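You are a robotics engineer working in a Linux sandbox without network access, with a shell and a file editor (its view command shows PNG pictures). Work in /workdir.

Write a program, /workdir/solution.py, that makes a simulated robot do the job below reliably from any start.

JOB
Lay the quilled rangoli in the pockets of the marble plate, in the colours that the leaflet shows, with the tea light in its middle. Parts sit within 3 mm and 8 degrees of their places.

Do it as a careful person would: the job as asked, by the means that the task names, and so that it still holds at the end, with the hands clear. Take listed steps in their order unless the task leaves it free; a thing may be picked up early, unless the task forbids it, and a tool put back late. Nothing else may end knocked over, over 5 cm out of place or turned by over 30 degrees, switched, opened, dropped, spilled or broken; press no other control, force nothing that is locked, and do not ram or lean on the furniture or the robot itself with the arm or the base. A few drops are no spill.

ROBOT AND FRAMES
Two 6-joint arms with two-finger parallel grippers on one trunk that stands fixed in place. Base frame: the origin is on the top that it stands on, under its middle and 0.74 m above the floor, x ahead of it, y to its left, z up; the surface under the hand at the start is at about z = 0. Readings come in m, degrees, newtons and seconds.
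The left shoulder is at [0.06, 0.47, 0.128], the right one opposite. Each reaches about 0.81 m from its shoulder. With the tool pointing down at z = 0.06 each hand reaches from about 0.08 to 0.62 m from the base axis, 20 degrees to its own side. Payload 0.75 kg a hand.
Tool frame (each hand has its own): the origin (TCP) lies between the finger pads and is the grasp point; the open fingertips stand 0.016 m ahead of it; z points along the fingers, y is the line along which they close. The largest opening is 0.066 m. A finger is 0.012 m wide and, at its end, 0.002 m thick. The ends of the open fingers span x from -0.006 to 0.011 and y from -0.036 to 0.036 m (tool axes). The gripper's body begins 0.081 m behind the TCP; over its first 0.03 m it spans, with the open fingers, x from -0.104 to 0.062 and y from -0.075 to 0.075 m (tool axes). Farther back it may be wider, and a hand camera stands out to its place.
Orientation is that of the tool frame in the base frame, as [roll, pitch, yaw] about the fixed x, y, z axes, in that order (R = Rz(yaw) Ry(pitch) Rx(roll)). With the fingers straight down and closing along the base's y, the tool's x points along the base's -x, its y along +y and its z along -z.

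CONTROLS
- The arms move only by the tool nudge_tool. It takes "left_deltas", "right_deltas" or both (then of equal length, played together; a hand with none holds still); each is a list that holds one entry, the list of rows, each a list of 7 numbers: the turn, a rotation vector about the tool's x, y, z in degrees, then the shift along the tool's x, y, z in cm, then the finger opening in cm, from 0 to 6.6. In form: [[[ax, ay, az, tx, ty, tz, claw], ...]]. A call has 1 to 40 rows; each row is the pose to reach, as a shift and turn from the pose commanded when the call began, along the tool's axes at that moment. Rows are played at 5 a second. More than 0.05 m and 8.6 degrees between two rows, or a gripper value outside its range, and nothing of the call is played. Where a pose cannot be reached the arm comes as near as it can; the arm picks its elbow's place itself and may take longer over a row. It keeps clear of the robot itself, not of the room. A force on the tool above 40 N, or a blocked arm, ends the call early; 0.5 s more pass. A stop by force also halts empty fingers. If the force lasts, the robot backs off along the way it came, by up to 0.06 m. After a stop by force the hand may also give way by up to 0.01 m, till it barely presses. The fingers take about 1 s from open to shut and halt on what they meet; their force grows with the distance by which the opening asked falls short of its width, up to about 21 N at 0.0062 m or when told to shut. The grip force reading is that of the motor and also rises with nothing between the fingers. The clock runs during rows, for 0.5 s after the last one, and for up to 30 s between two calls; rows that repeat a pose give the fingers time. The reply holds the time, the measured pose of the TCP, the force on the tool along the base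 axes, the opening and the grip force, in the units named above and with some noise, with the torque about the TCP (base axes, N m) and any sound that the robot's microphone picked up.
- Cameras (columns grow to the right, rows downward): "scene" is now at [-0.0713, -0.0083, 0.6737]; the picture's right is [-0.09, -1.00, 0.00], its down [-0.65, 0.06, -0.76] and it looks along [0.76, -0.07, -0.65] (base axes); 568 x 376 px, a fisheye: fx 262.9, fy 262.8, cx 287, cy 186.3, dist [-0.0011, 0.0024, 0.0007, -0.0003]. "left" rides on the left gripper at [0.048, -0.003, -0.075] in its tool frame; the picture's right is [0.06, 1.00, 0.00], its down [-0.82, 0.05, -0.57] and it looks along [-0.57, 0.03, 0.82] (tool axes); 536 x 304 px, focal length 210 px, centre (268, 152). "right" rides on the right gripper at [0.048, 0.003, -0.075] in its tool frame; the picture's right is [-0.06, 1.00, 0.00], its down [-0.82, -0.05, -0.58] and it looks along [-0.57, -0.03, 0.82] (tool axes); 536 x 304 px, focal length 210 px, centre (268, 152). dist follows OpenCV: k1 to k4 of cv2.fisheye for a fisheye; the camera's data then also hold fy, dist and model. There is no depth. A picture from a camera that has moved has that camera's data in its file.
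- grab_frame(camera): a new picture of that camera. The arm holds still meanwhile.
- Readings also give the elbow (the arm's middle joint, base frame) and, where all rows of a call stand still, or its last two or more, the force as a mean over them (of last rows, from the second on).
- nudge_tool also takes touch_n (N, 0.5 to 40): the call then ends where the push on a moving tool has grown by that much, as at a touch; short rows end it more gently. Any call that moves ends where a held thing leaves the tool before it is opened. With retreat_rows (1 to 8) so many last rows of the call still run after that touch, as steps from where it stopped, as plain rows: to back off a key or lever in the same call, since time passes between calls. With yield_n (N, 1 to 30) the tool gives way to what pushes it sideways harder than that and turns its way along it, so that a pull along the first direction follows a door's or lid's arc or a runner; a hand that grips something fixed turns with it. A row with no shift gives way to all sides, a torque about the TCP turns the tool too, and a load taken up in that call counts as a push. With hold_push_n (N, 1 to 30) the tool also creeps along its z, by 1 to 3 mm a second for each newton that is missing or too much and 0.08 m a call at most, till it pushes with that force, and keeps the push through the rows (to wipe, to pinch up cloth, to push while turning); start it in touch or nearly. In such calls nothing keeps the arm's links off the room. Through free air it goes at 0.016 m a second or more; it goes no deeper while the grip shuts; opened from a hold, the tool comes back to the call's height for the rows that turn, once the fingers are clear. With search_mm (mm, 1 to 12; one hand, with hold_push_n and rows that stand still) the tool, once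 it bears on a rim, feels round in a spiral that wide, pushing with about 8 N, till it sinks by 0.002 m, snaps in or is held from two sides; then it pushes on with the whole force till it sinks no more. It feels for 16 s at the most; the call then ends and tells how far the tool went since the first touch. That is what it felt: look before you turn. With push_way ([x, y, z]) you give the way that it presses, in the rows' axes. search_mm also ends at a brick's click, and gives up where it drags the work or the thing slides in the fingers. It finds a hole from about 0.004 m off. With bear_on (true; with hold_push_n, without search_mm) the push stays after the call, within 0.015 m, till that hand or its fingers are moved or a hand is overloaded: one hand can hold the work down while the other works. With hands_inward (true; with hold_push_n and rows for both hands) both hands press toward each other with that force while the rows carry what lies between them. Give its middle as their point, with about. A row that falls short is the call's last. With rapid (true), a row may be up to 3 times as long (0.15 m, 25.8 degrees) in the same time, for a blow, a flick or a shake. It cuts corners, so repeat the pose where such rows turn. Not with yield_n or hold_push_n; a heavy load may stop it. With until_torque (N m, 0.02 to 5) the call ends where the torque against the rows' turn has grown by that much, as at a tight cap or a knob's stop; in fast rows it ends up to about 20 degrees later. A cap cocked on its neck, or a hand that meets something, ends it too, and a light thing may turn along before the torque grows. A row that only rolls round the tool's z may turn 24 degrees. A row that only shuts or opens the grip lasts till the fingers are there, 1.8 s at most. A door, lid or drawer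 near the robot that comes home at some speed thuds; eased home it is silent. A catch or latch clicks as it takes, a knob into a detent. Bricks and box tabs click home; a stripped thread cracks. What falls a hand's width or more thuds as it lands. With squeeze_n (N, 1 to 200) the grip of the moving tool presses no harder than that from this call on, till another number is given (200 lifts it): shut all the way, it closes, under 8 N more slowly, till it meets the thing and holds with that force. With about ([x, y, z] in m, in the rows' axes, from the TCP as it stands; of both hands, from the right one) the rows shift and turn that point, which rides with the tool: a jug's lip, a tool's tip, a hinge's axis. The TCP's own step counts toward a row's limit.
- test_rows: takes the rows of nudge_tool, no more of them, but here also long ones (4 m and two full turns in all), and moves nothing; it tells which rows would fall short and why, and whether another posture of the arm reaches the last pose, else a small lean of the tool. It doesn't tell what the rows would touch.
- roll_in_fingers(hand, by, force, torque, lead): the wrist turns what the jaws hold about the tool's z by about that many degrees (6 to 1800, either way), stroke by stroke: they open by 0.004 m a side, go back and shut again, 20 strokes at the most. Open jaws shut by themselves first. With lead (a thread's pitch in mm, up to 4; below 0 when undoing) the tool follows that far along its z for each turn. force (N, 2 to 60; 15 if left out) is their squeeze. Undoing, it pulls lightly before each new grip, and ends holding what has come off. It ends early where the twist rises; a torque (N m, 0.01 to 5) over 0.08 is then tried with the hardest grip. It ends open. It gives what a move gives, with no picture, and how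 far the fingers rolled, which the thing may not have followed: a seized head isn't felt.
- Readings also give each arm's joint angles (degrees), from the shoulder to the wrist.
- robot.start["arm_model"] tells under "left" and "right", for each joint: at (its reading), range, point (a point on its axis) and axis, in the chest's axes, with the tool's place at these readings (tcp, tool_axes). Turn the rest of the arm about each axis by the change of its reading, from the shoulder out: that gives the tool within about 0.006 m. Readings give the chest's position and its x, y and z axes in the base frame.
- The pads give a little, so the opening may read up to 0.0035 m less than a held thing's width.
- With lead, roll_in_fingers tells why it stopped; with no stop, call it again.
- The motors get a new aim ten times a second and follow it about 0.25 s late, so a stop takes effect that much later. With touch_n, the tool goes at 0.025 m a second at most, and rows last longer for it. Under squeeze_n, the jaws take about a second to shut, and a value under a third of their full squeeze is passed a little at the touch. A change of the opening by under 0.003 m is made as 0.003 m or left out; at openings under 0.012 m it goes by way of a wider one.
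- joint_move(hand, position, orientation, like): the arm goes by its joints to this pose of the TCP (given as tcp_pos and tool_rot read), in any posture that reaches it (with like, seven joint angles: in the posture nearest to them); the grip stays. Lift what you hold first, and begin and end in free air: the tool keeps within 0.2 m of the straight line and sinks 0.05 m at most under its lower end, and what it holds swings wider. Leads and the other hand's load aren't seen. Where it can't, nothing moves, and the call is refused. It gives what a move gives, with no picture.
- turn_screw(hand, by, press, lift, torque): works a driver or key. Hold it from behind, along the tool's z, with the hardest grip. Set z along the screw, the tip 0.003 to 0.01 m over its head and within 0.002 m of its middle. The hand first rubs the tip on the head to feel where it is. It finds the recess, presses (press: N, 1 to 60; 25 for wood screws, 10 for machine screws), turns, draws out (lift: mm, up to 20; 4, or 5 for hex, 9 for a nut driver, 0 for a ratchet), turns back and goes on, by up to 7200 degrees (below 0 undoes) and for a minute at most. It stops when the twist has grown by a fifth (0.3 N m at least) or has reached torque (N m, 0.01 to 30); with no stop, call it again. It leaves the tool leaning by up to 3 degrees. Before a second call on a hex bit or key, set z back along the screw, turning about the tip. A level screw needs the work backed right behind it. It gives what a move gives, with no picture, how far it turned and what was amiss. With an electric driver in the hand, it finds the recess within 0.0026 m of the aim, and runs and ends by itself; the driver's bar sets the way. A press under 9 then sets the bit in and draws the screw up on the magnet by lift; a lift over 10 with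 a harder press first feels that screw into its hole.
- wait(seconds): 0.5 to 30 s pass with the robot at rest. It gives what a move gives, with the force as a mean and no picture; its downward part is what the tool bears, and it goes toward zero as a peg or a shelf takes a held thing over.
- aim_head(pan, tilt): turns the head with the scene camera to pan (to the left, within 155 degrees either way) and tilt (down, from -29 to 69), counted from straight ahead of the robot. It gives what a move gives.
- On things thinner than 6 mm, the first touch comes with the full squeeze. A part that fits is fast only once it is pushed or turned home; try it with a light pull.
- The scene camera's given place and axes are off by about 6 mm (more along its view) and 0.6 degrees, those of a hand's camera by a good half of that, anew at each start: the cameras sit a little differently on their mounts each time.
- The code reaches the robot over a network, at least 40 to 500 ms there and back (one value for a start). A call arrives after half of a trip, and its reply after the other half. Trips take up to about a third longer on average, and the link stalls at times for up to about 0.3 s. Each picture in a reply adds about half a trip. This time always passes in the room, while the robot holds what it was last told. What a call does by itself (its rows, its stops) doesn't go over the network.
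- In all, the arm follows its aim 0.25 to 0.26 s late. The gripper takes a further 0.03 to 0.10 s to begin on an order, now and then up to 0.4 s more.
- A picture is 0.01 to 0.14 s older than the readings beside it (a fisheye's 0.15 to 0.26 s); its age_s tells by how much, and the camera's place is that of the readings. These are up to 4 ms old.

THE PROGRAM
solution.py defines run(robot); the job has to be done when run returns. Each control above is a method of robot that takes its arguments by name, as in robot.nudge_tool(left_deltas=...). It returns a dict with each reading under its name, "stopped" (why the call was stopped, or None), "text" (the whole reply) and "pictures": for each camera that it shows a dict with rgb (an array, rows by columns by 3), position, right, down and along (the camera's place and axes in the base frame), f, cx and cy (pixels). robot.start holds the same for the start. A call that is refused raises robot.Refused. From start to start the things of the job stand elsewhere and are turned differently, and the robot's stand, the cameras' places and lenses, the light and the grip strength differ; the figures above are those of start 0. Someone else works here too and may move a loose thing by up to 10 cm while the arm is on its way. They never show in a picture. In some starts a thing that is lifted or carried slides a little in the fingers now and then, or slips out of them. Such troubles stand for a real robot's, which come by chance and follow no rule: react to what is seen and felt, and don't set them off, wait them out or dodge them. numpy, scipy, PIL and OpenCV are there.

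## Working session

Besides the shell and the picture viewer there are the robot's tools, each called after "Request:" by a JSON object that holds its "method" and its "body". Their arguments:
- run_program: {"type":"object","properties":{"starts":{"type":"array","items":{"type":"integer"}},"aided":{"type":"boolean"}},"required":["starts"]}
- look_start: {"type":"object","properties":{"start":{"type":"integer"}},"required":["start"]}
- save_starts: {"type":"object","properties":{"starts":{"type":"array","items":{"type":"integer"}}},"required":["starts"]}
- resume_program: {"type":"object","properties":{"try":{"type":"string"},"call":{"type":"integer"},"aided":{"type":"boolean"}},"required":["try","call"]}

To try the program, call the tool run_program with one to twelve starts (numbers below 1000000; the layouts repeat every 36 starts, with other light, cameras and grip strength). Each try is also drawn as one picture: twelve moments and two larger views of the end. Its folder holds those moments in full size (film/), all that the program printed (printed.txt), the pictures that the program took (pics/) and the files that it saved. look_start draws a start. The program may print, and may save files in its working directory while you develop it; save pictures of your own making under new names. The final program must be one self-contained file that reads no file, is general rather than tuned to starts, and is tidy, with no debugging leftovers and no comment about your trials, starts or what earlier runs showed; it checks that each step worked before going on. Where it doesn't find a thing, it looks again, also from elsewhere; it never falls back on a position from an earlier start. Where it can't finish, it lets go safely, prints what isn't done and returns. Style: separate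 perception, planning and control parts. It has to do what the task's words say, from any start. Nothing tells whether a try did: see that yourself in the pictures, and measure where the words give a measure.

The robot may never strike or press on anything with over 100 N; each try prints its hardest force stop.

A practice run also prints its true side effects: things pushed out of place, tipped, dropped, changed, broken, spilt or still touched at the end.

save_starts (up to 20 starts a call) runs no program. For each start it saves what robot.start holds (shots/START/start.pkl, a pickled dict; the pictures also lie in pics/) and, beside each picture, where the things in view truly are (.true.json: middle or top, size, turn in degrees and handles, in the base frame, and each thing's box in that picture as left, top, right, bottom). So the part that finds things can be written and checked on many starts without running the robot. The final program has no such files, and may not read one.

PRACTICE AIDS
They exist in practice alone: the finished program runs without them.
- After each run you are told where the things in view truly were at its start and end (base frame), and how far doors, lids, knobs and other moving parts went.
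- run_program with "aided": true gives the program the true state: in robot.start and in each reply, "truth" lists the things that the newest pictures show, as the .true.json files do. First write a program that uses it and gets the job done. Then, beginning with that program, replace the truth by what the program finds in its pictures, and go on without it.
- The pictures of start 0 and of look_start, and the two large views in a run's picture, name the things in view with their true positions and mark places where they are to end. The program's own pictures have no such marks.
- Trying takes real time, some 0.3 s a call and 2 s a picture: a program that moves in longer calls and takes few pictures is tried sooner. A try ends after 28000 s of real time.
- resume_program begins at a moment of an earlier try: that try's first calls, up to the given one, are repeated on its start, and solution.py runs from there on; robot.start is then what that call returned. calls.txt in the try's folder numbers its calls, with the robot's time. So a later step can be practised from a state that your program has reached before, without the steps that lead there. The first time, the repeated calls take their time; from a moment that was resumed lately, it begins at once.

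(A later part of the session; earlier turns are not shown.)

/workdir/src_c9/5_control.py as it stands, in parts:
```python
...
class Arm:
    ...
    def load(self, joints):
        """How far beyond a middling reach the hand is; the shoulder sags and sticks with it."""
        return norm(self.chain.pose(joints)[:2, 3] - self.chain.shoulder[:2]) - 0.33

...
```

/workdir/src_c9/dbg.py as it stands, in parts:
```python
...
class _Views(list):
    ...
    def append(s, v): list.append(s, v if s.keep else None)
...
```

```bash
cd /workdir && sed -n 1000,1540p solution.py
```

```text
    def __init__(self, chains):
        self.chains = chains
        self.leaflet = level(1.0), 0.0          # out of reach, until it has been seen
        self.ball = 0.114                       # radius of the ball around an arm's foot
        self.known = {}

    def set_leaflet(self, leaflet):
        self.leaflet, self.known = leaflet, {}

    def widen_ball(self):
        self.ball, self.known = self.ball + 4 * MM, {}

    def clearance(self, tool):
        points = apply(tool, HAND)
        foot, half_width = self.leaflet
        x, y, z = apply(inv(foot), points).T
        front = z * np.sin(LEAFLET_LEAN) - x * np.cos(LEAFLET_LEAN)
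        leaflet = np.max([front, abs(y) - half_width, z - LEAFLET_HEIGHT], axis=0)
        neck = norm(points[:, :2], axis=1) - 0.05
        table = points[HAND[:, 2] < -0.05, 2] - 0.03
        walls = np.minimum(WALL_BEHIND - x, WALL_BESIDE - abs(points[:, 1] - foot[1, 3]))
        return np.concatenate([leaflet, neck, table, walls]).min()

    def foot_gap(self, chain, joints):
        """How far the hand is from the ball around the arm's foot, as the robot reckons it."""
        tool = chain.reported(joints - chain.errors[:6])
        points = apply(tool, GUARDED) - [*chain.shoulder[:2], 0.05]
        return norm(points * [1, 1, 1.23], axis=1).min() - self.ball

    def in_work_area(self, point):
        """Whether a part may lie at this point: on the table, and not behind the leaflet."""
        foot, half_width = self.leaflet
        x, y, _ = apply(inv(foot), point)
        return point[0] > 0.03 and abs(y) < 0.74 and x < (0.14 if abs(y) > half_width else 0)

    def pose_cost(self, hand, tool):
        """How awkward a pose is; infinite if it is out of reach or too near to something."""
        chain = self.chains[hand]
        stretch = chain.stretch(tool)
        gap = self.clearance(tool) if stretch < MAX_STRETCH else 0
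        if gap < CLEARANCE:
            return np.inf
        joints = chain.solve(tool)
        low, high = chain.limits.T
        margin = min(*(joints - low), *(high - joints), joints[WRIST_BEND])
        gap = min(gap, self.foot_gap(chain, joints))
        if margin < 12 * DEG or gap < CLEARANCE:
            return np.inf
        strains = (stretch - 0.55) / 0.025, (0.035 - gap) / 0.012, (35 - margin / DEG) / 15
        rolls = 0.5 * joints[3] ** 2 + 0.15 * joints[5] ** 2
        return sum(max(0, strain) ** 2 for strain in strains) + rolls

    def grip_cost(self, hand, pose, shape, turn, lean):
        key = (hand, id(shape), *np.round([*pose[:3, 3], yaw_of(pose), turn, lean], 4))
            tool = grip_on(pose, shape, turn, lean)
            reachable = self.chains[hand].stretch(raised(tool, 25 * MM)) < MAX_STRETCH
            self.known[key] = self.pose_cost(hand, tool) if reachable else np.inf

    def move(self, part, goal, pocket=None, skew=0.0):
        """The easiest way for one hand to take a part to the goal; its cost may be infinite."""
        shape, best = KINDS[part.kind].shape, NO_MOVE
        picks = [(turn, finger_cost(part, turn)) for turn in turns_for(shape) + skew]
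        for hand in self.chains:
            for lean in LEANS:
                lean_cost = (lean / (11 * DEG)) ** 2
                if lean_cost >= best.cost:
                    break
                places = [(self.grip_cost(hand, goal, shape, turn, lean), turn)
                          for turn in turns_for(shape, pocket) + skew]
                if min(places)[0] == np.inf:
                    continue
                for turn, awkward in picks:
                    pick_cost = self.grip_cost(hand, part.pose, shape, turn, lean) + awkward
                    for place_cost, place_turn in places:
                        cost = lean_cost + pick_cost + place_cost
                        if cost < best.cost and (shape is not PETAL or turn == place_turn):
                            best = Move(cost, hand, turn, place_turn, lean)
        return best

    def assign(self, parts, pockets, plate):
        """The part, pocket and move to begin with, out of the best pairing of them all."""
        moves = [[self.move(part, plate @ pocket.seat, pocket) for pocket in pockets]
                 for part in parts]
        count = min(len(parts), len(pockets))
        pairings = (list(enumerate(order)) for order in permutations(range(len(pockets)), count))
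        pairs = min(pairings, key=lambda pairs: sum(min(moves[i][j].cost, 25) for i, j in pairs))
        i, j = min(pairs, key=lambda pair: (moves[pair[0]][pair[1]].hand or "~",
                                            moves[pair[0]][pair[1]].cost))
        return parts[i], pockets[j], moves[i][j]

    def move_aside(self, part, goal, limit=np.inf):
        """The easiest move that need not be exact, so that a skewed grip will do."""
        best = NO_MOVE
        for skew, penalty in SKEWS if KINDS[part.kind].shape.period else SKEWS[:1]:
            if penalty < min(best.cost, limit):
                move = self.move(part, goal, skew=skew)
                if move.cost + penalty < best.cost:
                    best = move._replace(cost=move.cost + penalty)
        return best

    def relay(self, part, pocket, plate, spots):
        """A free spot and the move to it, from which a hand can take the part to its pocket."""
        period, best, goal = KINDS[part.kind].shape.period, NO_MOVE, None
        for spot, yaw in product(spots, np.arange(0, period or 1, 60 * DEG)):
            between = Part(part.kind, level(*spot, 0, yaw), part.score)
            second = self.move(between, plate @ pocket.seat, pocket)
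            if second.cost < best.cost:
                first = self.move_aside(part, between.pose, best.cost - second.cost)
                if first.cost + second.cost < best.cost:
                    best, goal = first._replace(cost=first.cost + second.cost), between.pose
        return goal, best

    def easiest(self, hand, tools, height=0.0):
        """The least awkward of some tool poses, judged that much higher; None if none will do."""
        costs = [self.pose_cost(hand, raised(tool, height)) for tool in tools]
        return tools[np.argmin(costs)] if min(costs, default=np.inf) < np.inf else None

    def tipping(self, hand, part, plate, spots):
        """Tool poses that pinch a part on its side by its faces, and hold it aslant on a spot."""
        shape = KINDS[part.kind].shape
        edge = np.r_[apply(part.pose, [0, 0, shape.height / 2])[:2],
                     apply(part.pose, corners(shape))[:, 2].max() - 4.5 * MM]
        facing = np.arctan2(part.pose[1, 2], part.pose[0, 2])
        pinches = [tool_at(edge, facing + turn * DEG, 0, TIPS) for turn in (-90, 90)]
        pinch = self.easiest(hand, pinches)
        if pinch is None:
            return None, None
        side = np.sign(pinch[:3, 1] @ part.pose[:3, 2])
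        roll = frame(TIPS, (-side * TIPPING, 0, 0)) @ frame(-TIPS)
        slanted = [tool_at((*spot, 16 * MM), yaw, 0, TIPS) @ roll
                   for spot, yaw in product(spots, np.arange(0, 360, 30) * DEG)]
        slanted = [tool for tool in slanted
                   if norm(apply(tool, HAND)[:, :2] - plate[:2, 3], axis=1).min() > PLATE_RADIUS]
        return pinch, self.easiest(hand, slanted, 28 * MM)

    def parking(self, hand):
        return tool_at((0.27, self.chains[hand].shoulder[1] * 0.95, 0.22), 0, 0)

    def within_reach(self, hand, tool, margin=CLEARANCE):
        """The pose, drawn toward the parking place and turned as far as need be."""
        way = self.parking(hand)[:2, 3] - tool[:2, 3]
        for shift in np.arange(0, norm(way), 8 * MM):
            for turn in np.array([0, 15, -15]) * DEG:
                pose = level(*(way / norm(way) * shift)) @ tool
                pose[:3, :3] = level(yaw=turn)[:3, :3] @ pose[:3, :3]
                if self.pose_cost(hand, pose) < np.inf and self.clearance(pose) > margin:
                    return pose
        return self.parking(hand)

    def viewpoint(self, hand, target, distance, yaw, lean, margin=30 * MM):
        """A pose from which the hand's camera sees the target just over the fingertips."""
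        ahead = np.array([0.048, 0, -0.075]) + distance * np.array([-0.276, 0, 0.961])
        return self.within_reach(hand, tool_at(target, yaw, lean, ahead), margin)

    def route(self, hand, joints, goal):
        """Joint angles that lead to the goal without coming near to anything."""
        chain = self.chains[hand]
        start, end = chain.pose(joints), chain.solve(goal)
        floor = min(start[2, 3], goal[2, 3]) - 8 * MM

        def gap(angles):
            return min(self.clearance(chain.pose(angles)), self.foot_gap(chain, angles))

        needed = min(25 * MM, gap(joints), gap(end)) - 3 * MM

        def margin(path):
            return min(min(gap(angles) - needed, chain.pose(angles)[2, 3] - floor)
                       for a, b in zip([joints] + path, path)
                       for angles in np.linspace(a, b, int(abs(b - a).max() / (8 * DEG)) + 6))

        def detours():
            yield [end]
            hub = np.array([0.27, 0.5 * chain.shoulder[1], max(start[2, 3], goal[2, 3]) + 0.02])
            for share in (0.15, 0.3, 0.6, 1):
                first, second = (frame(share * (hub - p[:3, 3])) @ p for p in (start, goal))
                yield [chain.solve(first, joints), chain.solve(second, end), end]

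        tried = []
        for path in detours():
            tried.append((margin(path), path))
            if tried[-1][0] >= 0:
                break
        return max(tried, key=lambda entry: entry[0])[1]


# ------------------------------------------------------------------------------- control

ROW_SHIFT, ROW_TURN, MAX_ROWS = 28 * MM, 8 * DEG, 36
STILL = 3                  # rows after which the hand has come to rest
MAX_SAG = 4 * DEG
SQUEEZE = 17.0             # newtons


class Interrupted(Exception):
    """A move ended early: the hand met something or lost what it held."""


class FellShort(Interrupted):
    """The robot kept the hand from a pose that is too near to its own body."""


class Arm:
    """Moves one arm to true poses in spite of its joints' offsets and friction."""

    def __init__(self, robot, hand, chain):
        self.robot, self.hand, self.chain = robot, hand, chain
        self.white = np.ones(3)
        self.claw = OPEN
        self.take_readings(robot.start)
        self.aim = chain.solve(frame(robot.start[hand + "_tcp_pos"]) @ DOWN, self.readings)
        self.sag = self.readings - self.aim

    def take_readings(self, reply):
        near = np.array(reply[self.hand + "_joint angles"])[JOINTS] * DEG
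        self.readings = self.chain.solve(self.chain.foot @ read_pose(reply, self.hand), near)
        self.opening = reply[self.hand + "_grip_width"]

    @property
    def joints(self):
        return self.chain.true_joints(self.readings)

    @property
    def pose(self):
        return self.chain.pose(self.joints)

    def load(self, joints):
        """How far beyond a middling reach the hand is; the shoulder sags and sticks with it."""
        return norm(self.chain.pose(joints)[:2, 3] - self.chain.shoulder[:2]) - 0.33

    def slack(self, joints):
        """Somewhat less than how far each joint trails its aim."""
        shoulder = 0.48 + 1.4 * max(self.load(joints), -0.1)
        return np.array([0.06, shoulder, 0.2, 0.06, 0.08, 0.08]) * DEG

    def follow(self, path, rest=0, touching=False):
        """Pass through these true joint angles, leading each joint by its slack.

        In free air, what the joints then trail by tells how far they sag.
        """
        before, joints = self.readings, self.joints
        way = np.clip((self.aim - self.readings + self.sag) / self.slack(joints), -1, 1)
        load, aims = self.load(joints), [self.aim]
        for goal in path:
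            way = np.where(abs(goal - joints) > 0.03 * DEG, np.sign(goal - joints), way)
            sag = self.sag + [0, 4 * DEG * (self.load(goal) - load), 0, 0, 0, 0]
            lead = way * self.slack(goal) - sag
            aims += self.rows_between(aims[-1], goal - self.chain.errors[:6] + lead)
            joints = goal
        self.play(aims[1:] + [aims[-1]] * rest)
        if not touching:
            lag, slack = self.readings - self.aim, self.slack(self.joints)
            sag = np.where(way * (self.readings - before) > 0.5 * DEG, lag + way * slack,
                           np.clip(sag, lag - slack, lag + slack))
            self.sag = np.clip(sag, -MAX_SAG, MAX_SAG)

    def rows_between(self, start, end):
        """Aims from start to end in steps that a row allows, slowing toward the end."""
        count = 1
        while True:
            shares = np.linspace(0, 1, count + 1)
            aims = start + (shares + 0.5 * shares ** 2 * (1 - shares))[:, None] * (end - start)
            poses = [self.chain.pose(aim) for aim in aims]
            steps = np.array([twist(inv(a) @ b) for a, b in zip(poses, poses[1:])])
            excess = max(norm(steps[:, :3], axis=1).max() / ROW_SHIFT,
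                         norm(steps[:, 3:], axis=1).max() / ROW_TURN)
            if excess <= 1:
                return list(aims[1:])
            count = int(count * excess) + 1

    def play(self, aims, **options):
        while aims:
            origin, rows = inv(self.chain.pose(self.aim)), []
            for aim in aims[:MAX_ROWS]:
                step = twist(origin @ self.chain.pose(aim))
                if norm(step[3:]) > 160 * DEG:
                    break
                row = np.r_[step[3:] / DEG, step[:3] * 100, round(self.claw * 100, 3)]
                rows.append(row.tolist())
            reply = self.robot.nudge_tool(**{self.hand + "_deltas": [rows]}, **options)
            self.take_readings(reply)
            self.aim, aims = aims[len(rows) - 1], aims[len(rows):]
            if reply["stopped"]:
                self.aim = self.readings
                raise Interrupted(reply["stopped"])
            if "out of reach" in reply["text"]:
                self.aim = self.readings - self.sag
                raise FellShort("the hand fell short of its aim")

    def trace(self, poses, rest=0, touching=False):
        """Pass through poses that lie close together."""
        path = [self.joints]
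        for pose in poses:
            path.append(self.chain.solve(pose, path[-1]))
            if norm(self.chain.pose(path[-1])[:3, 3] - pose[:3, 3]) > 2 * MM:
                raise Interrupted("the arm is too short for this move")
        self.follow(path[1:], rest, touching)

    def line(self, goal, rest=0, touching=False):
        """Go straight to a pose."""
        step = twist(inv(self.pose) @ goal)
        count = int(max(norm(step[:3]) / 0.014, norm(step[3:]) / (6 * DEG))) + 1
        shares = np.arange(1, count + 1) / count
        self.trace([self.pose @ frame(s * step[:3], s * step[3:]) for s in shares], rest, touching)

    def settle(self, goal, across, up, tries=4):
        """Go to a pose and correct until the hand is near enough; False if it is held up."""
        for attempt in range(tries):
            self.line(goal, STILL)
            miss = self.pose[:3, 3] - goal[:3, 3]
            if miss[2] > up + (1.5 if attempt else 3.5) * MM:
                return False
            if norm(miss[:2]) < across and abs(miss[2]) < up:
                break
        return True

    def set_claw(self, opening):
        self.claw = min(opening, OPEN)
        self.play([self.aim], squeeze_n=SQUEEZE)

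    @property
    def holding(self):
        """Whether the fingers are shut on something."""
        return self.claw == 0 and self.opening > 8 * MM

    def anchor(self):
        """In free air, command an absolute pose, so that the aim is known exactly again."""
        pose = self.chain.reported(self.aim)
        roll, pitch = np.arctan2(pose[2, 1], pose[2, 2]), -np.arcsin(pose[2, 0])
        angles = np.array([roll, pitch, yaw_of(pose)])
        try:
            self.take_readings(self.robot.joint_move(
                hand=self.hand, position=pose[:3, 3].tolist(), orientation=(angles / DEG).tolist(),
                like=np.insert(self.aim / DEG, 2, 0).tolist()))
        except self.robot.Refused:
            return
        self.sag = self.readings - self.aim

    def look(self):
        """A view from the hand's camera; the hand has to be at rest."""
        picture = self.robot.grab_frame(camera=self.hand)["pictures"][self.hand]
        view = View(picture, self.chain.camera(self.readings), self.white)
        view.hide_fingers(self.pose, self.opening)
        return view


# ------------------------------------------------------------------------------- the job

class Failure(Exception):
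    """The job cannot go on."""


ROUGH = spread(8 * MM, 10 * MM, 3 * DEG, 3 * DEG)
IN_PLACE = spread(1 * MM, 0.6 * MM, 0.15 * DEG, 0.32 * DEG)
WIDE_SEARCH = (10, 7, 5, 3, 2, 1.5, 1.5)
# Views of the plate for calibrating: distance, turn from the arm's direction, lean.
CALIBRATION_VIEWS = [(0.27, 0, 0), (0.24, 85, 15), (0.17, 40, -15), (0.17, -40, 20),
                     (0.22, -90, -10)]
# Spots of the table's left half to look at for parts; those of the right half mirror them.
NEAR_SPOTS = [(0.26, 0.54), (0.44, 0.44), (0.34, 0.36), (0.22, 0.3), (0.16, 0.14)]
FAR_SPOTS = [(0.13, 0.04), (0.28, 0.04), (0.42, 0.15), (0.5, 0.36), (0.38, 0.64), (0.16, 0.64)]
# Spots where a part may be set down on its way, if they are seen to be bare.
RELAY_SPOTS = [(x, y) for y in (0, 0.06, -0.06, 0.12, -0.12, 0.18, -0.18)
               for x in (0.17, 0.125, 0.38)]


class Bench:
    """Both arms and what their cameras and the head's have found out about the table."""

    def __init__(self, robot):
        self.robot = robot
        self.chains = {hand: Chain(robot.start, hand) for hand in ("left", "right")}
        self.arms = {hand: Arm(robot, hand, chain) for hand, chain in self.chains.items()}
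        self.shades = {arm: [] for arm in self.arms.values()}        # of the marble, per camera
        self.planner = Planner(self.chains)
        self.busy = None           # the arm that is not parked
        self.plate = None
        self.filled = []           # pockets that hold their part
        self.loose = []            # parts seen lying about
        self.mistaken = []         # sightings that were no part on a closer look
        self.snags = np.zeros((0, 3))          # where fingers went down in vain

    def travel(self, arm, goal, rest=0):
        """Move through the air, after the other arm has made way."""
        if self.busy not in (None, arm):
            self.park()
        self.busy = arm
        arm.follow(self.planner.route(arm.hand, arm.joints, goal), rest)

    def rise(self, arm, height=CARRY):
        """Take the hand straight up until its fingertips are that high."""
        way = height + 6 * MM - apply(arm.pose, TIPS)[2]
        if way > 3 * MM:
            arm.line(self.planner.within_reach(arm.hand, raised(arm.pose, way)))

    def park(self):
        if self.busy:
            self.travel(self.busy, self.planner.parking(self.busy.hand))
        self.busy = None

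    def arm_for(self, spot):
        """The arm on the spot's side; near the middle, the one that is out already."""
        if self.busy and abs(spot[1]) < 0.08:
            return self.busy
        return self.arms["left" if spot[1] > 0 else "right"]

    def missing(self):
        return [pocket.kind for pocket in POCKETS if pocket not in self.filled]

    def hide_filled(self, view, kind=None):
        """Hide the parts that are laid, or only those that could be taken for the given kind."""
        for pocket in self.filled:
            if kind in (None, pocket.kind):
                view.hide_part(pocket.kind, self.plate @ pocket.seat)

    def overview(self, with_leaflet=False):
        """The head camera's view, with the arms out of the way, and the plate in it."""
        self.park()
        for pan, tilt in ((0, 55), (0, 45), (20, 60), (-20, 60)):
            self.robot.aim_head(pan=pan, tilt=tilt)
            self.robot.wait(seconds=0.5)
            picture = self.robot.grab_frame(camera="scene")["pictures"]["scene"]
            view = View(picture, camera_pose(picture))
            score, plate = match_plate(view, (0.3, 0), 0.24)
            if score > 0.45:
                view.balance(white_of(marble_shades(view, plate)))
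                if not with_leaflet or find_leaflet(view, plate):
                    return view, plate
        raise Failure("the plate or the leaflet is not to be seen")

    def sight_plate(self, arm, near):
        """Look, and find the plate without trusting the arm's readings much."""
        view = arm.look()
        _, rough = match_plate(view, near[:2, 3], 0.07)
        rough = level(*rough[:3, 3], yaw_of(near) + wrap(yaw_of(rough) - yaw_of(near), 60 * DEG))
        for pocket in self.filled:
            view.hide_part(pocket.kind, rough @ pocket.seat)
        fit = fit_plate(view, rough, ROUGH, self.filled, WIDE_SEARCH)
        if fit.count < 60 or fit.share < 0.6:
            return None
        self.shades[arm].append(marble_shades(view, fit.pose))
        arm.white = white_of(np.vstack(self.shades[arm]))
        return Sighting(arm.chain, arm.readings, inv(view.pose) @ fit.pose, fit.information)

    def view_of(self, arm, thing, distance, turn, lean):
        """A pose for looking at a thing; turn and lean are in degrees."""
        yaw = arm.chain.heading(thing[:3, 3]) + turn * DEG
        return self.planner.viewpoint(arm.hand, thing[:3, 3], distance, yaw, lean * DEG, 45 * MM)

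    def calibrate(self, guess):
        """Learn both arms' errors from views of the plate; tells whether these agreed."""
        chains, sightings, plate = list(self.chains.values()), [], guess
        for arm in self.arms.values():
            way, heading = guess[:3, 3] - arm.chain.shoulder, arm.chain.heading(guess[:3, 3])
            aside = guess[:3, 3] - way * [1, 1, 0] * (1 - 0.3 / norm(way[:2]))
            poses = [self.view_of(arm, guess, *aspect) for aspect in CALIBRATION_VIEWS]
            poses += [tool_at(aside + [0, 0, 0.2], heading - 60 * DEG, 0),
                      tool_at(aside + [0, 0, 0.1], heading, 0)]
            for pose in poses:
                self.travel(arm, self.planner.within_reach(arm.hand, pose, 30 * MM), STILL + 1)
                sighting = self.sight_plate(arm, plate)
                if sighting:
                    sightings.append(sighting)
                    plate, worst = calibrate(chains, sightings, guess)
                    if worst > 3 * MM:
                        return False
            if sum(s.chain is arm.chain for s in sightings) < 4:
                return False
        self.plate = plate
        return True

    def prepare(self):
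        """Park the arms, find plate and leaflet, and calibrate while the plate lies still."""
        for arm in self.arms.values():
            self.busy = arm
            arm.line(self.planner.parking(arm.hand))
            arm.anchor()
        self.busy = None
        view, seen = self.overview(with_leaflet=True)
        for _ in range(5):
            self.planner.set_leaflet(find_leaflet(view, seen))
            agreed, before = self.calibrate(seen), seen
            if not agreed:
                for chain in self.chains.values():
                    chain.set_errors(0 * ERROR_SPREAD)
            view, seen = self.overview(with_leaflet=True)
            if agreed and apart(seen, before) < 7 * MM:
                view.pose = level(*(self.plate - seen)[:2, 3]) @ view.pose
                self.planner.set_leaflet(find_leaflet(view, self.plate) or self.planner.leaflet)
                return
        raise Failure("the arms cannot be calibrated on the plate")

    def see_plate(self, view):
        """The plate's pose as this close view shows it; None if it is not where it was."""
        self.hide_filled(view)
        fit = fit_plate(view, self.plate, IN_PLACE, self.filled, (8, 5, 3, 2, 1.5, 1.5))
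        if fit.count < 15 or fit.share < 0.75:
            return None
        self.plate = level(*fit.pose[:2, 3], PLATE_TOP, yaw_of(fit.pose))
        return fit.pose

    def find_plate_again(self):
        """Find the plate after it was moved; the colours laid so far tell its turn."""
        view, seen = self.overview()
        turn = wrap(yaw_of(self.plate) - yaw_of(seen), 60 * DEG)
        nearest = level(*seen[:3, 3], yaw_of(self.plate) - turn)

        def matches(pose):
            shares = [colour_share(view, p.kind, pose @ p.seat) for p in self.filled[1:]]
            return round(np.nansum(shares))

        plate = max(nearest, nearest @ level(yaw=np.copysign(60 * DEG, turn)), key=matches)
        arm = self.arm_for(plate[:2, 3])
        for aspect in CALIBRATION_VIEWS:
            self.travel(arm, self.view_of(arm, plate, *aspect), STILL)
            sighting = self.sight_plate(arm, plate)
            if sighting:
                plate = arm.chain.camera(sighting.readings) @ sighting.plate
                break
        self.plate = level(*plate[:2, 3], PLATE_TOP, yaw_of(plate))

    def review(self):
        """Look at the whole plate from two sides; a part that shows in neither is not laid."""
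        arm, shares = self.arm_for(self.plate[:2, 3]), []
        arm.claw = OPEN
        for turn in (0, 60 * np.sign(arm.chain.shoulder[1])):
            for _ in range(2):
                self.travel(arm, self.view_of(arm, self.plate, 0.27, turn, 12), STILL)
                view = arm.look()
                _, seen = match_plate(view, self.plate[:2, 3], 0.03)
                if apart(seen, self.plate) < 6 * MM:
                    break
                self.find_plate_again()
            shares.append([colour_share(view, p.kind, self.plate @ p.seat) for p in self.filled])
        for pocket, share in zip(list(self.filled), np.fmax(*shares)):
            if share < 0.4:
                self.filled.remove(pocket)

    def note(self, part):
```

```bash
cd /workdir && sed -n 1540,2075p solution.py
```

```text
    def note(self, part):
        """Keep a part in mind, in place of earlier sightings of it."""
        self.forget(part)
        self.loose.append(part)

    def forget(self, part):
        self.loose = [old for old in self.loose if not same_part(old, part)]

    def dismiss(self, part, score=1.0):
        """Pass over a sighting from now on, unless it comes again with more than this score."""
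        self.forget(part)
        self.mistaken.append(Part(part.kind, part.pose, score))

    def look_for_parts(self, arm, spot, turn=0.0, wanted=None):
        """Look down on a spot of the table; notes and gives the loose parts that are new."""
        arm.claw = OPEN
        self.travel(arm, self.planner.viewpoint(arm.hand, (*spot, 0), 0.3, turn, 16 * DEG), STILL)
        view, new = arm.look(), []
        view.hide(leaflet_corners(*self.planner.leaflet), 2)
        for kind in sorted(set(self.missing()), key=lambda kind: (kind != wanted, kind)):
            self.hide_filled(view, kind if kind == wanted else None)
            for part in find_parts(view, kind):
                twins = [old for old in self.loose + self.mistaken if same_part(old, part)]
                better = all(twin.score < part.score for twin in twins)
                if better and self.planner.in_work_area(part.pose[:3, 3]):
                    self.note(part._replace(astray=any(twin.astray for twin in twins)))
                    new += [] if twins else [part]
        return [part for part in new if part.kind == wanted]

    def survey(self, spots, turn=0.0, wanted=None):
        """Look at spots on both sides, or only until a new part of the wanted kind shows."""
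        for arm in sorted(self.arms.values(), key=lambda arm: arm is not self.busy):
            side = np.sign(arm.chain.shoulder[1])
            for x, y in spots:
                new = self.look_for_parts(arm, (x, y * side), turn * side, wanted)
                if any(part.score > LIKELY for part in new):
                    return

    def search_near(self, kind, pose):
        """Look for a part that was moved or fell, around the place where it last was."""
        arm = self.busy or self.arm_for(pose[:2, 3])
        for ahead in (0.04, 0.14, -0.06):
            new = self.look_for_parts(arm, (max(pose[0, 3] + ahead, 0.13), pose[1, 3]), wanted=kind)
            for part in new:
                self.note(part._replace(astray=True))
            if any(part.score > LIKELY for part in new):
                return

    def candidates(self, kind, count):
        """The loose parts of a kind to use next; one that has gone astray comes first."""
        def known(least):
            parts = [part for part in self.loose if part.kind == kind and part.score > least]
            return sorted(parts, key=lambda part: -part.score)

        for turn in (0, -70 * DEG):
            if not known(0):
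                self.mistaken = [part for part in self.mistaken if part.kind != kind or not turn]
                self.survey(NEAR_SPOTS + FAR_SPOTS, turn, kind)
        strays = [part._replace(astray=True) for part in known(0)
                  if part.astray or on_plate(part.pose, self.plate)]
        return strays[:1] or known(LIKELY)[:count] or known(0)[:1]

    def neighbours(self, pose):
        """Points on the upper edges of the other parts around a pose."""
        others = [(self.plate @ pocket.seat, KINDS[pocket.kind].shape) for pocket in self.filled]
        others += [(old.pose, KINDS[old.kind].shape) for old in self.loose if old.score > LIKELY]
        edges = [apply(other, shape.outline.points + [0, 0, shape.height])
                 for other, shape in others if 18 * MM < apart(other, pose) < 0.09]
        return np.vstack([self.snags, *edges])

    def study(self, part):
        """Look at a part from three sides to find how it lies; None if that does not show."""
        arm, views = self.arm_for(part.pose[:2, 3]), []
        arm.claw = OPEN
        self.forget(part)
        for turn in (0, 60, -60):
            self.travel(arm, self.view_of(arm, part.pose, 0.19, turn, -10), STILL)
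            views.append(arm.look())
            self.hide_filled(views[-1], part.kind)
        ground = PLATE_TOP if apart(part.pose, self.plate) < PLATE_RADIUS - 20 * MM else 0
        near = np.r_[part.pose[:2, 3], ground + 10 * MM]
        pose = (fit_light(views, near) if part.kind == "tea light"
                else fit_body(views, part.kind, near, ground))
        if pose is None:
            return None
        crowd = np.vstack([self.neighbours(pose), apply(self.plate, PLATE_RIM.points)])
        tips = apply(grip_on(pose, KINDS[part.kind].shape, 0, 0), TIPS)[2]
        return Part(part.kind, pose, 1.0, crowd[crowd[:, 2] > tips - 2 * MM], astray=True)

    def bare_spots(self):
        view, _ = self.overview()
        return [spot for spot in RELAY_SPOTS if is_bare(view, spot, 36 * MM)][:6]

    def inspect(self, arm, part, covariance=None):
        """Find a loose part in a close view; gives it and its pose's covariance, or None twice."""
        view, shape = arm.look(), KINDS[part.kind].shape
        self.hide_filled(view)
        rough = match_part(view, part.kind, view.colour(part.kind), part.pose[:3, 3], 20 * MM)
        start = part.pose
        if covariance is None or apart(rough.pose, part.pose) > 4 * MM:
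            near = np.r_[rough.pose[:2, 3], ground_under(view, rough)]
            rough = match_part(view, part.kind, view.colour(part.kind), near, 10 * MM)
            start = turned_like(rough.pose, part.pose, shape)
            covariance = spread(4 * MM, 0.4 * MM, 0.2 * DEG, 10 * DEG if shape.period else DEG)
        fit = fit_part(view, part.kind, start, covariance)
        if fit.share < 0.6 or rough.score + fit.share < 1.25:
            return None, None
        found = Part(part.kind, fit.pose, rough.score, face=face_of(view, part.kind, fit.pose))
        crowd = np.vstack([crowd_around(view, found), self.neighbours(fit.pose)])
        drift = spread(0.15 * MM, 0.15 * MM, 0, 0.1 * DEG)
        return found._replace(crowd=crowd), inv(inv(covariance) + fit.information) + drift


LIKELY = 0.63              # a sighting with this score is a part almost for sure


def same_part(one, other):
    return one.kind == other.kind and apart(one.pose, other.pose) < 22 * MM


# A part in the hand: as it lay before, its pose in the tool's frame, and the move under way.
Load = namedtuple("Load", "part held move")


class Job:
    """Takes the parts to their pockets one by one, and mends what goes wrong on the way."""

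    def __init__(self, robot):
        self.bench = Bench(robot)
        self.planner = self.bench.planner
        self.load = None
        self.aims = dict.fromkeys(POCKETS, level())        # corrections, learnt from misses

    def close_in(self, arm, part, move):
        """Lower the open hand over a part in two looks; gives the part if the move still suits."""
        bench, shape, planned, covariance = self.bench, KINDS[part.kind].shape, part, None
        bench.forget(part)
        arm.claw = OPEN
        for height, go in ((CARRY, bench.travel), (18 * MM, Arm.line)):
            tool = grip_on(part.pose, shape, move.pick_turn, move.lean)
            go(arm, self.planner.within_reach(arm.hand, raised(tool, height)), STILL)
            part, covariance = bench.inspect(arm, part, covariance)
            if part is None:
                bench.note(planned._replace(astray=True))
                bench.rise(arm)
                return None
            turned = wrap(yaw_of(part.pose) - yaw_of(planned.pose))
            room = room_beside(part, move.pick_turn)
            cramped = planned.crowd is None and room < FINGER_ROOM + 2 * MM
            if cramped or abs(turned) > 20 * DEG or apart(part.pose, planned.pose) > 15 * MM:
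                bench.note(part)
                bench.rise(arm)
                return None
        return part

    def pinch(self, arm, tool, widths, gap):
        """Lower the fingers and shut them; tells whether they hold a thing between these widths."""
        arm.claw = min(max(widths) + 2 * gap, OPEN)
        arm.settle(raised(tool, 12 * MM), gap / 4, 3 * MM, 3)
        if arm.settle(tool, 1.2 * MM, 0.7 * MM):
            arm.set_claw(0)
        return arm.holding and min(widths) - 3.5 * MM < arm.opening < max(widths) + 1.5 * MM

    def grip(self, arm, part, move, gap, height=0.0):
        """Take hold of a part, the fingers going down this far beside it; tells whether it did."""
        shape, turn = KINDS[part.kind].shape, move.pick_turn
        middle, width = span(shape, turn)
        tool = raised(grip_on(part.pose, shape, turn, move.lean), height)
        widths = span(shape, 0)[1], width + shape.height * slant(part, turn)
        if self.pinch(arm, tool, widths, gap):
            held = inv(arm.pose) @ part.pose
            held[1, 3] -= apply(held, middle + [0, 0, shape.grip])[1]        # the fingers centre it
            self.load = Load(part, held, move)
        return self.load is not None

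    def descend(self, arm, tool):
        """Bring the hand down to a little above a pose."""
        self.bench.travel(arm, self.planner.within_reach(arm.hand, raised(tool, CARRY)))
        arm.line(self.planner.within_reach(arm.hand, raised(tool, 25 * MM)))

    def let_go(self, arm):
        if arm.claw == 0:
            arm.set_claw(arm.opening + 13 * MM)
        self.load = None
        arm.line(raised(arm.pose, 16 * MM))

    def draw_clear(self, part):
        """Pinch a part above the tray's rim and shift it to where the fingers have room."""
        bench, shape = self.bench, KINDS[part.kind].shape
        for shift in ways_out(part):
            move = self.planner.move_aside(part, shift @ part.pose)
            if move.hand:
                break
        else:
            return bench.dismiss(part)
        arm = bench.arms[move.hand]
        part = self.close_in(arm, part, move)
        if part is None:
            return None
        height = over_rim(grip_on(part.pose, shape, move.pick_turn, move.lean))
        for gap in np.array([6, 6, 3, 2.5]) * MM:
            if self.grip(arm, part, move, gap, height):
                start = arm.pose
                arm.settle(raised(start, 4 * MM), 3 * MM, 1.5 * MM, 2)
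                arm.line(raised(shift @ start, 4 * MM))
                arm.line(raised(shift @ start, MM), STILL)
                part = part._replace(pose=shift @ part.pose)
                self.let_go(arm)
                break
            height += 0.8 * MM * np.sign(arm.opening - span(shape, move.pick_turn)[1])
            self.let_go(arm)
        bench.note(part._replace(crowd=None))
        bench.rise(arm)

    def lift(self, arm):
        """Raise the hand; tells whether it brings a part along."""
        self.bench.rise(arm)
        if self.load and not arm.holding:
            raise Interrupted("the part has left the fingers")
        return self.load is not None

    def pick(self, arm, part, move):
        """Grip a part that lies flat and lift it; tells whether it is in the hand."""
        part = self.close_in(arm, part, move)
        if part is None:
            return False
        room = room_beside(part, move.pick_turn)
        if room < FINGER_ROOM:
            self.bench.rise(arm)
            self.draw_clear(part)
            return False
        if not self.grip(arm, part, move, finger_gap(room)):
            self.let_go(arm)
            self.bench.note(part._replace(astray=True))
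        return self.lift(arm)

    def seize(self, arm, part, move):
        """Grip a part that lies askew or on the plate, by its very top where it is crowded."""
        bench, shape = self.bench, KINDS[part.kind].shape
        tool = grip_on(part.pose, shape, move.pick_turn, move.lean)
        room, lowest = room_beside(part, move.pick_turn), over_rim(tool)
        tries = [(finger_gap(room), lowest), (6 * MM, max(4.5 * MM, lowest + 2 * MM))]
        self.descend(arm, tool)
        for gap, height in tries[::-1] if room < FINGER_ROOM else tries:
            if self.grip(arm, part, move, gap, height):
                break
            self.let_go(arm)
        else:
            beside = np.array([0, span(shape, move.pick_turn)[1] / 2 + 5 * MM, 0])
            bench.snags = np.vstack([bench.snags, apply(tool, [PADS + beside, PADS - beside])])
            bench.note(part)
        return self.lift(arm)

    def tip_over(self, part):
        """Take a part that stands on its side to a bare spot, and let it fall on its underside."""
        bench, shape = self.bench, KINDS[part.kind].shape
        arm = bench.arm_for(part.pose[:2, 3])
        pinch, slanted = self.planner.tipping(arm.hand, part, bench.plate, bench.bare_spots())
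        if slanted is None:
            return bench.dismiss(part)
        self.descend(arm, pinch)
        if not self.pinch(arm, pinch, [shape.height], 8 * MM):
            self.let_go(arm)
            bench.note(part)
            return bench.rise(arm)
        slanted = raised(slanted, 2 * MM - lowest_point(part, slanted @ inv(arm.pose) @ part.pose))
        bench.rise(arm, CARRY + 20 * MM)
        self.descend(arm, raised(slanted, 20 * MM))
        arm.line(raised(slanted, 8 * MM), STILL)
        arm.line(slanted, STILL, touching=True)
        arm.set_claw(arm.opening + 6 * MM)
        arm.line(arm.pose @ frame((0, 0, -35 * MM)))
        bench.note(Part(part.kind, level(*apply(slanted, TIPS)[:2]), 1.0, astray=True))
        bench.rise(arm, CARRY + 20 * MM)

    def put_down(self, arm, goal, turn):
        """Set the part in the hand down on open ground."""
        part, held, move = self.load
        tool = grip_on(goal, KINDS[part.kind].shape, turn, move.lean)
        tool = raised(tool, goal[2, 3] - lowest_point(part, tool @ held))
        self.bench.travel(arm, self.planner.within_reach(arm.hand, raised(tool, CARRY)))
        arm.settle(raised(tool, 6 * MM), 2 * MM, 2 * MM, 2)
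        arm.line(raised(tool, -MM), STILL, touching=True)
        self.let_go(arm)
        self.bench.note(Part(part.kind, goal, part.score))
        self.bench.rise(arm)

    def put_back(self, arm):
        self.bench.rise(arm)
        self.put_down(arm, self.load.part.pose, self.load.move.pick_turn)

    def see_load(self, arm, view):
        """Find how the part sits in the fingers; tells whether it is still level."""
        part, held, _ = self.load
        shape, expected = KINDS[part.kind].shape, arm.pose @ held
        if not arm.holding:
            raise Interrupted("the part has left the fingers")
        found = None if shape is LIGHT else locate(view, part, expected, ANY_TILT)
        found = expected if found is None else found        # white on white does not show
        slide = top_shift(shape, expected, found)
        upright = tilt_of(slide) < 9 * DEG
        if upright:
            sunk = slide[2, 3] if abs(slide[2, 3]) > 2.5 * MM else 0
            found = expected @ level(*slide[:2, 3], sunk, yaw_of(slide))
            closer = part.face and locate(view, part, found, SAME_TILT)
            found = found if closer is None else closer
        self.load = self.load._replace(held=inv(arm.pose) @ found)
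        view.hide_part(part.kind, found)
        return upright

    def see_seat(self, view, pocket):
        """Where a view shows a pocket's floor; the tea light's is found from the holder."""
        hidden = view.hidden.copy()
        plate = self.bench.see_plate(view)
        view.hidden = hidden
        if plate is None or pocket.edge:
            return None if plate is None else plate @ pocket.seat
        seat = plate @ POCKETS[0].seat
        fit = fit_part(view, "holder", seat, spread(0.6 * MM, 0.1 * MM, 0.1 * DEG, 0.1 * DEG),
                       sunk=POCKET_DEPTH)
        return fit.pose @ inv(POCKETS[0].seat) @ pocket.seat

    def insert(self, arm, seat, depth):
        """Lower the part into its pocket, circling on the edge if need be; gives its height."""
        tool = seat @ inv(self.load.held)

        def offset():
            return twist(inv(seat) @ arm.pose @ self.load.held)

        arm.line(raised(tool, depth + 7 * MM), STILL)
        for height in (3.5 * MM, 2 * MM, 1.5 * MM):
            arm.line(raised(tool, min(offset()[2], depth + height)), STILL)
            if norm(offset()[:2]) < 0.4 * MM and offset()[2] < depth + 3 * MM:
                break
        middle = np.zeros(2)
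        for radius in np.array([0, 0.5, 1, 1.4, 1.8, 2.4]) * MM:
            sunk = max(min(offset()[2], depth) - 5.5 * MM, -0.5 * MM) - min(radius, MM)
            angles = np.linspace(0, 2 * np.pi, 12, endpoint=False) if radius else []
            ring = [level(*(middle + radius * np.array([np.cos(a), np.sin(a)])), sunk,
                          1.5 * DEG * np.sin(2 * a)) for a in angles] + [level(*middle, sunk)]
            arm.trace([seat @ step @ inv(self.load.held) for step in ring], STILL, touching=True)
            if offset()[2] < 1.2 * MM + min(radius, MM):
                break
            middle = np.clip(middle - 0.7 * offset()[:2], -4 * MM, 4 * MM)
        return offset()[2]

    def look_at_laid(self, arm, pocket):
        """Draw back from the part just laid and look at it aslant; gives the view and the seat."""
        bench = self.bench
        back = level(*(35 * MM * arm.pose[:2, 0]), 12 * MM)
        arm.line(self.planner.within_reach(arm.hand, back @ arm.pose), STILL)
        view = arm.look()
        bench.filled.append(pocket)
        seat = self.see_seat(view, pocket)
        bench.filled.remove(pocket)
        return view, seat

    def release(self, arm, pocket):
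        """Let go; the part counts as laid only if it is then seen to sit level in its pocket."""
        bench, (part, held, move) = self.bench, self.load
        shape, released = KINDS[part.kind].shape, arm.pose @ held
        self.let_go(arm)
        arm.claw = OPEN
        if shape is LIGHT:
            bench.rise(arm, 65 * MM)
        above = raised(arm.pose, 4 * MM)
        view, seat = self.look_at_laid(arm, pocket)
        if seat is None:
            bench.rise(arm)
            bench.find_plate_again()
            return bench.search_near(part.kind, bench.plate @ pocket.seat)
        expected = turned_like(seat, released, shape)
        found = locate(view, part, expected, ANY_TILT)
        if found is None:
            arm.line(self.planner.within_reach(arm.hand, above), STILL)
            found = locate(arm.look(), part, expected, ANY_TILT)
        if found is None:
            bench.note(Part(part.kind, released, 1.0, astray=True))
        elif sits_in(pocket, seat, found):
            bench.filled.append(pocket)
        else:
            dip = (inv(seat) @ found)[:2, 2]
            self.aims[pocket] = self.aims[pocket] @ level(*(0.4 * MM * dip / max(norm(dip), 0.06)))
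            self.take_out(arm, part, move, found)
        bench.rise(arm)

    def take_out(self, arm, part, move, pose):
        """Lift out a part that has caught on its pocket's edge, and put it back where it lay."""
        tool = grip_on(pose, KINDS[part.kind].shape, move.pick_turn, move.lean)
        arm.line(self.planner.within_reach(arm.hand, raised(tool, 28 * MM)))
        caught = Part(part.kind, pose, 1.0, astray=True)
        if self.grip(arm, caught, move, 6 * MM):
            self.load = self.load._replace(part=part)
            self.put_back(arm)
        else:
            self.let_go(arm)
            self.bench.note(caught)

    def place(self, arm, pocket):
        """Lay the part in the hand in its pocket, or else put it back."""
        bench, move, shape = self.bench, self.load.move, KINDS[pocket.kind].shape
        tool = grip_on(bench.plate @ pocket.seat, shape, move.place_turn, move.lean)
        hover = raised(tool, pocket.depth + 17 * MM)
        bench.travel(arm, self.planner.within_reach(arm.hand, raised(hover, 30 * MM)))
        for good_enough in (2.5 * MM, 3.5 * MM):
            arm.line(hover, STILL)
            view = arm.look()
            if not self.see_load(arm, view):
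                break
            seat = self.see_seat(view, pocket)
            if seat is None:
                self.put_back(arm)
                return bench.find_plate_again()
            seat = turned_like(seat @ self.aims[pocket], arm.pose @ self.load.held, shape)
            if self.insert(arm, seat, pocket.depth) < good_enough:
                return self.release(arm, pocket)
        self.put_back(arm)

    def relay(self, part, pocket):
        """Take a part to a bare spot from which a hand can take it on to its pocket."""
        bench = self.bench
        stopover, move = self.planner.relay(part, pocket, bench.plate, bench.bare_spots())
        if move.hand is None:
            return bench.dismiss(part)
        arm = bench.arms[move.hand]
        if (self.seize if part.astray else self.pick)(arm, part, move):
            self.put_down(arm, stopover, move.place_turn)

    def retrieve(self, stray, pocket):
        """Find out how a part lies that has gone astray, and get it to lie flat in the open."""
        bench = self.bench
        part = bench.study(stray)
        if part is None:
            bench.dismiss(stray, LIKELY)
            if stray.score > LIKELY:
                bench.search_near(stray.kind, stray.pose)
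        elif tilt_of(part.pose) > ON_ITS_SIDE:
            self.tip_over(part)
        elif tilt_of(part.pose) > ASKEW or part.pose[2, 3] > TRAY_FLOOR + 3 * MM:
            self.relay(part, pocket)
        else:
            bench.note(Part(part.kind, level(*part.pose[:3, 3], yaw_of(part.pose)), part.score))

    def transfer(self, parts, pockets):
        """Take one of the parts to one of the pockets, or else a step nearer to it."""
        bench = self.bench
        part, pocket, move = self.planner.assign(parts, pockets, bench.plate)
        if part.astray:
            self.retrieve(part, pocket)
        elif move.hand is None or (room_beside(part, move.pick_turn) < FINGER_ROOM
                                   and apart(part.pose, bench.plate) < PLATE_RADIUS + 30 * MM):
            self.relay(part, pocket)
        elif self.pick(bench.arms[move.hand], part, move):
            self.place(bench.arms[move.hand], pocket)

    def get_clear(self, stop=None):
        """After an interrupted move: lift the hand away and set down what it still holds."""
        bench, arm = self.bench, self.bench.busy
        if isinstance(stop, FellShort):
            self.planner.widen_ball()
        for _ in range(3):
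            try:
                if self.load:
                    arm.set_claw(0)             # fingers that have lost it need time to meet
                    self.load = self.load if arm.holding else None
                if not self.load and arm.claw == 0:
                    arm.set_claw(arm.opening + 15 * MM)
                bench.rise(arm, CARRY + 15 * MM)
                arm.anchor()
                if self.load:
                    self.put_back(arm)
                return
            except FellShort:
                self.planner.widen_ball()
            except Interrupted:
                continue
        raise Failure("the arm keeps being stopped")

    def persist(self, action, *arguments):
        """Do something, and anew after getting clear whenever one of its moves is stopped."""
        for _ in range(4):
            try:
                return action(*arguments)
            except Interrupted as stop:
                reason = stop
                self.get_clear(stop)
        raise Failure(f"a move keeps being stopped ({reason})")

    def do_step(self, step):
        bench, kind = self.bench, step[0].kind
        bench.snags = bench.snags[:0]
        for _ in range(12 + 4 * len(step)):
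            pockets = [pocket for pocket in step if pocket not in bench.filled]
            parts = pockets and self.persist(bench.candidates, kind, len(pockets))
            if not parts:
                return
            try:
                self.transfer(parts, pockets)
            except Interrupted as stop:
                where, known = bench.busy.pose, len(bench.loose)
                self.get_clear(stop)
                if len(bench.loose) == known:
                    self.persist(bench.search_near, kind, where)

    def do(self):
        bench = self.bench
        self.persist(bench.prepare)
        self.persist(bench.survey, NEAR_SPOTS)
        for _ in range(3):
            for step in STEPS:
                if step[0].edge or POCKETS[0] in bench.filled:
                    self.do_step(step)
            self.persist(bench.review)
            if not bench.missing():
                return
            bench.loose, bench.mistaken = [], []

    def finish(self):
        """Leave the hands empty and out of the way."""
        if self.bench.busy:
            self.get_clear()
            self.persist(self.bench.park)


def run(robot):
    job = Job(robot)
    for stage in (job.do, job.finish):
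        try:
            stage()
        except Exception as trouble:            # whatever it is, the hands still have to let go
            print(f"Cannot go on: {type(trouble).__name__}: {trouble}")
    missing = job.bench.missing()
    print("Not laid: " + ", ".join(missing) if missing else "The rangoli is laid.")
```

```bash
cd /workdir && ls shots | tr '\n' ' '; echo; ls shots/5 shots/5/pics; python3 - <<'E'
import json,glob
d=json.load(open(sorted(glob.glob('shots/5/pics/*scene*.true.json'))[0]))
print(type(d)); 
for t in (d if isinstance(d,list) else d.get('things',d)): print(str(t)[:260])
E
cat lib.py | head -30
```

```text
0 1 10 11 12 13 14 15 16 17 18 19 2 20 21 22 23 24 25 26 27 28 29 3 30 31 32 33 34 35 4 5 6 7 8 9 
shots/5:
pics
start.pkl

shots/5/pics:
000_left.json
000_left.png
000_left.true.json
000_right.json
000_right.png
000_right.true.json
000_scene.json
000_scene.png
000_scene.true.json
<class 'dict'>
{'name': 'marble rangoli plate', 'centre': [0.333, -0.054, 0.007], 'size': [0.25, 0.25, 0.014], 'yaw': -171.0, 'tilt': 0, 'foot_top_z': [0.0, 0.014], 'box': [268, 134, 353, 207]}
{'name': 'large quilled petal', 'centre': [0.3, 0.231, 0.012], 'size': [0.044, 0.027, 0.015], 'yaw': 58.0, 'tilt': 0, 'foot_top_z': [0.004, 0.019], 'box': [207, 169, 220, 180]}
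{'name': 'large quilled leaf', 'centre': [0.377, 0.236, 0.012], 'size': [0.046, 0.019, 0.015], 'yaw': -95.0, 'tilt': 0, 'foot_top_z': [0.004, 0.019], 'box': [209, 150, 224, 159]}
{'name': 'large quilled coil', 'centre': [0.389, 0.159, 0.012], 'size': [0.023, 0.023, 0.015], 'yaw': 84.0, 'tilt': 0, 'foot_top_z': [0.004, 0.019], 'box': [236, 147, 245, 156]}
{'name': 'large quilled petal', 'centre': [0.274, 0.159, 0.012], 'size': [0.044, 0.027, 0.015], 'yaw': -93.0, 'tilt': 0, 'foot_top_z': [0.004, 0.019], 'box': [229, 179, 245, 189]}
{'name': 'large quilled leaf', 'centre': [0.446, 0.235, 0.012], 'size': [0.046, 0.019, 0.015], 'yaw': -93.0, 'tilt': 0, 'foot_top_z': [0.004, 0.019], 'box': [213, 134, 227, 141]}
{'name': 'large quilled coil', 'centre': [0.238, 0.415, 0.008], 'size': [0.023, 0.023, 0.015], 'yaw': 163.0, 'tilt': 0, 'foot_top_z': [0.0, 0.015], 'box': [151, 189, 160, 198]}
{'name': 'large quilled petal', 'centre': [0.35, 0.328, 0.012], 'size': [0.044, 0.027, 0.015], 'yaw': -20.0, 'tilt': 0, 'foot_top_z': [0.004, 0.019], 'box': [183, 154, 193, 168]}
{'name': 'large quilled leaf', 'centre': [0.446, 0.311, 0.012], 'size': [0.046, 0.019, 0.015], 'yaw': 83.0, 'tilt': 0, 'foot_top_z': [0.004, 0.019], 'box': [192, 133, 206, 142]}
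{'name': 'large quilled coil', 'centre': [0.331, 0.159, 0.012], 'size': [0.023, 0.023, 0.015], 'yaw': -92.0, 'tilt': 0, 'foot_top_z': [0.004, 0.019], 'box': [235, 162, 242, 171]}
{'name': 'large quilled petal', 'centre': [0.331, -0.269, 0.012], 'size': [0.044, 0.027, 0.015], 'yaw': 101.0, 'tilt': 0, 'foot_top_z': [0.004, 0.019], 'box': [374, 164, 388, 174]}
{'name': 'large quilled leaf', 'centre': [0.274, -0.345, 0.012], 'size': [0.046, 0.019, 0.015], 'yaw': -80.0, 'tilt': 0, 'foot_top_z': [0.004, 0.019], 'box': [400, 181, 414, 190]}
{'name': 'large quilled coil', 'centre': [0.331, -0.421, 0.012], 'size': [0.023, 0.023, 0.015], 'yaw': -90.0, 'tilt': 0, 'foot_top_z': [0.004, 0.019], 'box': [420, 166, 428, 175]}
{'name': 'large quilled petal', 'centre': [0.274, -0.269, 0.012], 'size': [0.044, 0.027, 0.015], 'yaw': 95.0, 'tilt': 0, 'foot_top_z': [0.004, 0.019], 'box': [376, 180, 391, 190]}
{'name': 'large quilled leaf', 'centre': [0.331, -0.345, 0.012], 'size': [0.046, 0.019, 0.015], 'yaw': -88.0, 'tilt': 0, 'foot_top_z': [0.004, 0.019], 'box': [396, 166, 410, 173]}
{'name': 'large quilled coil', 'centre': [0.274, -0.421, 0.012], 'size': [0.023, 0.023, 0.015], 'yaw': -96.0, 'tilt': 0, 'foot_top_z': [0.004, 0.019], 'box': [424, 182, 432, 190]}
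import glob,pickle,sys,numpy as np,cv2,time
parts=['1_model','2_perception','3_arm','4_planning','5_control','6_job']
g={}; exec(''.join(open(f'/workdir/src/{n}.py').read() for n in parts),g)
g['log']=lambda *a:None; g['U']=np.r_[[1000]*3,[180/np.pi]*3]
globals().update(g)
np.set_printoptions(precision=2,suppress=True,linewidth=200)
def mk(r):
    v=View(r['view'],r['view']['pose'],r['white'])
    v.hidden=np.unpackbits(r['hidden'])[:v.hidden.size].reshape(v.hidden.shape); return v
```

```bash
cd /workdir && python3 - <<'E'
import json,glob,cv2,numpy as np
tiles=[]
for s in range(36):
    d=json.load(open(f'shots/{s}/pics/000_scene.true.json'))
    th=d['things']
    lf=[t for t in th if 'leaflet' in t['name'] or 'card' in t['name'] or 'sheet' in t['name']]
    pl=[t for t in th if 'plate' in t['name']]
    im=cv2.imread(f'shots/{s}/pics/000_scene.png')
    if not lf: print(s,[t['name'] for t in th if 'quilled' not in t['name']]); continue
    l,t,r,b=lf[0]['box']
    print(s,pl[0]['yaw'] if pl else None,end=' | ')
    tiles.append(cv2.resize(im[max(t,0):b,max(l,0):r],(320,190),interpolation=cv2.INTER_CUBIC))
while len(tiles)%6: tiles.append(0*tiles[0])
cv2.imwrite('v/a.png',np.vstack([np.hstack(tiles[i:i+6]) for i in range(0,len(tiles),6)]))
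E
```

```text
0 ['marble rangoli plate']
1 ['marble rangoli plate']
2 ['marble rangoli plate']
3 ['marble rangoli plate']
4 ['marble rangoli plate']
5 ['marble rangoli plate']
6 ['marble rangoli plate']
7 ['marble rangoli plate']
8 ['marble rangoli plate']
9 ['marble rangoli plate']
10 ['marble rangoli plate']
11 ['marble rangoli plate']
12 ['marble rangoli plate']
13 ['marble rangoli plate']
14 ['marble rangoli plate']
15 ['marble rangoli plate']
16 ['marble rangoli plate']
17 ['marble rangoli plate']
18 ['marble rangoli plate']
19 ['marble rangoli plate']
20 ['marble rangoli plate']
21 ['marble rangoli plate']
22 ['marble rangoli plate']
23 ['marble rangoli plate']
24 ['marble rangoli plate']
25 ['marble rangoli plate']
26 ['marble rangoli plate']
27 ['marble rangoli plate']
28 ['marble rangoli plate']
29 ['marble rangoli plate']
30 ['marble rangoli plate']
31 ['marble rangoli plate']
32 ['marble rangoli plate']
33 ['marble rangoli plate']
34 ['marble rangoli plate']
35 ['marble rangoli plate']Traceback (most recent call last):
  File "<stdin>", line 14, in <module>
    return _nx.concatenate(arrs, 0, dtype=dtype, casting=casting)
           ~~~~~~~~~~~~~~~^^^^^^^^^^^^^^^^^^^^^^^^^^^^^^^^^^^^^^^
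ValueError: need at least one array to concatenate
```

View /workdir/v/a.png

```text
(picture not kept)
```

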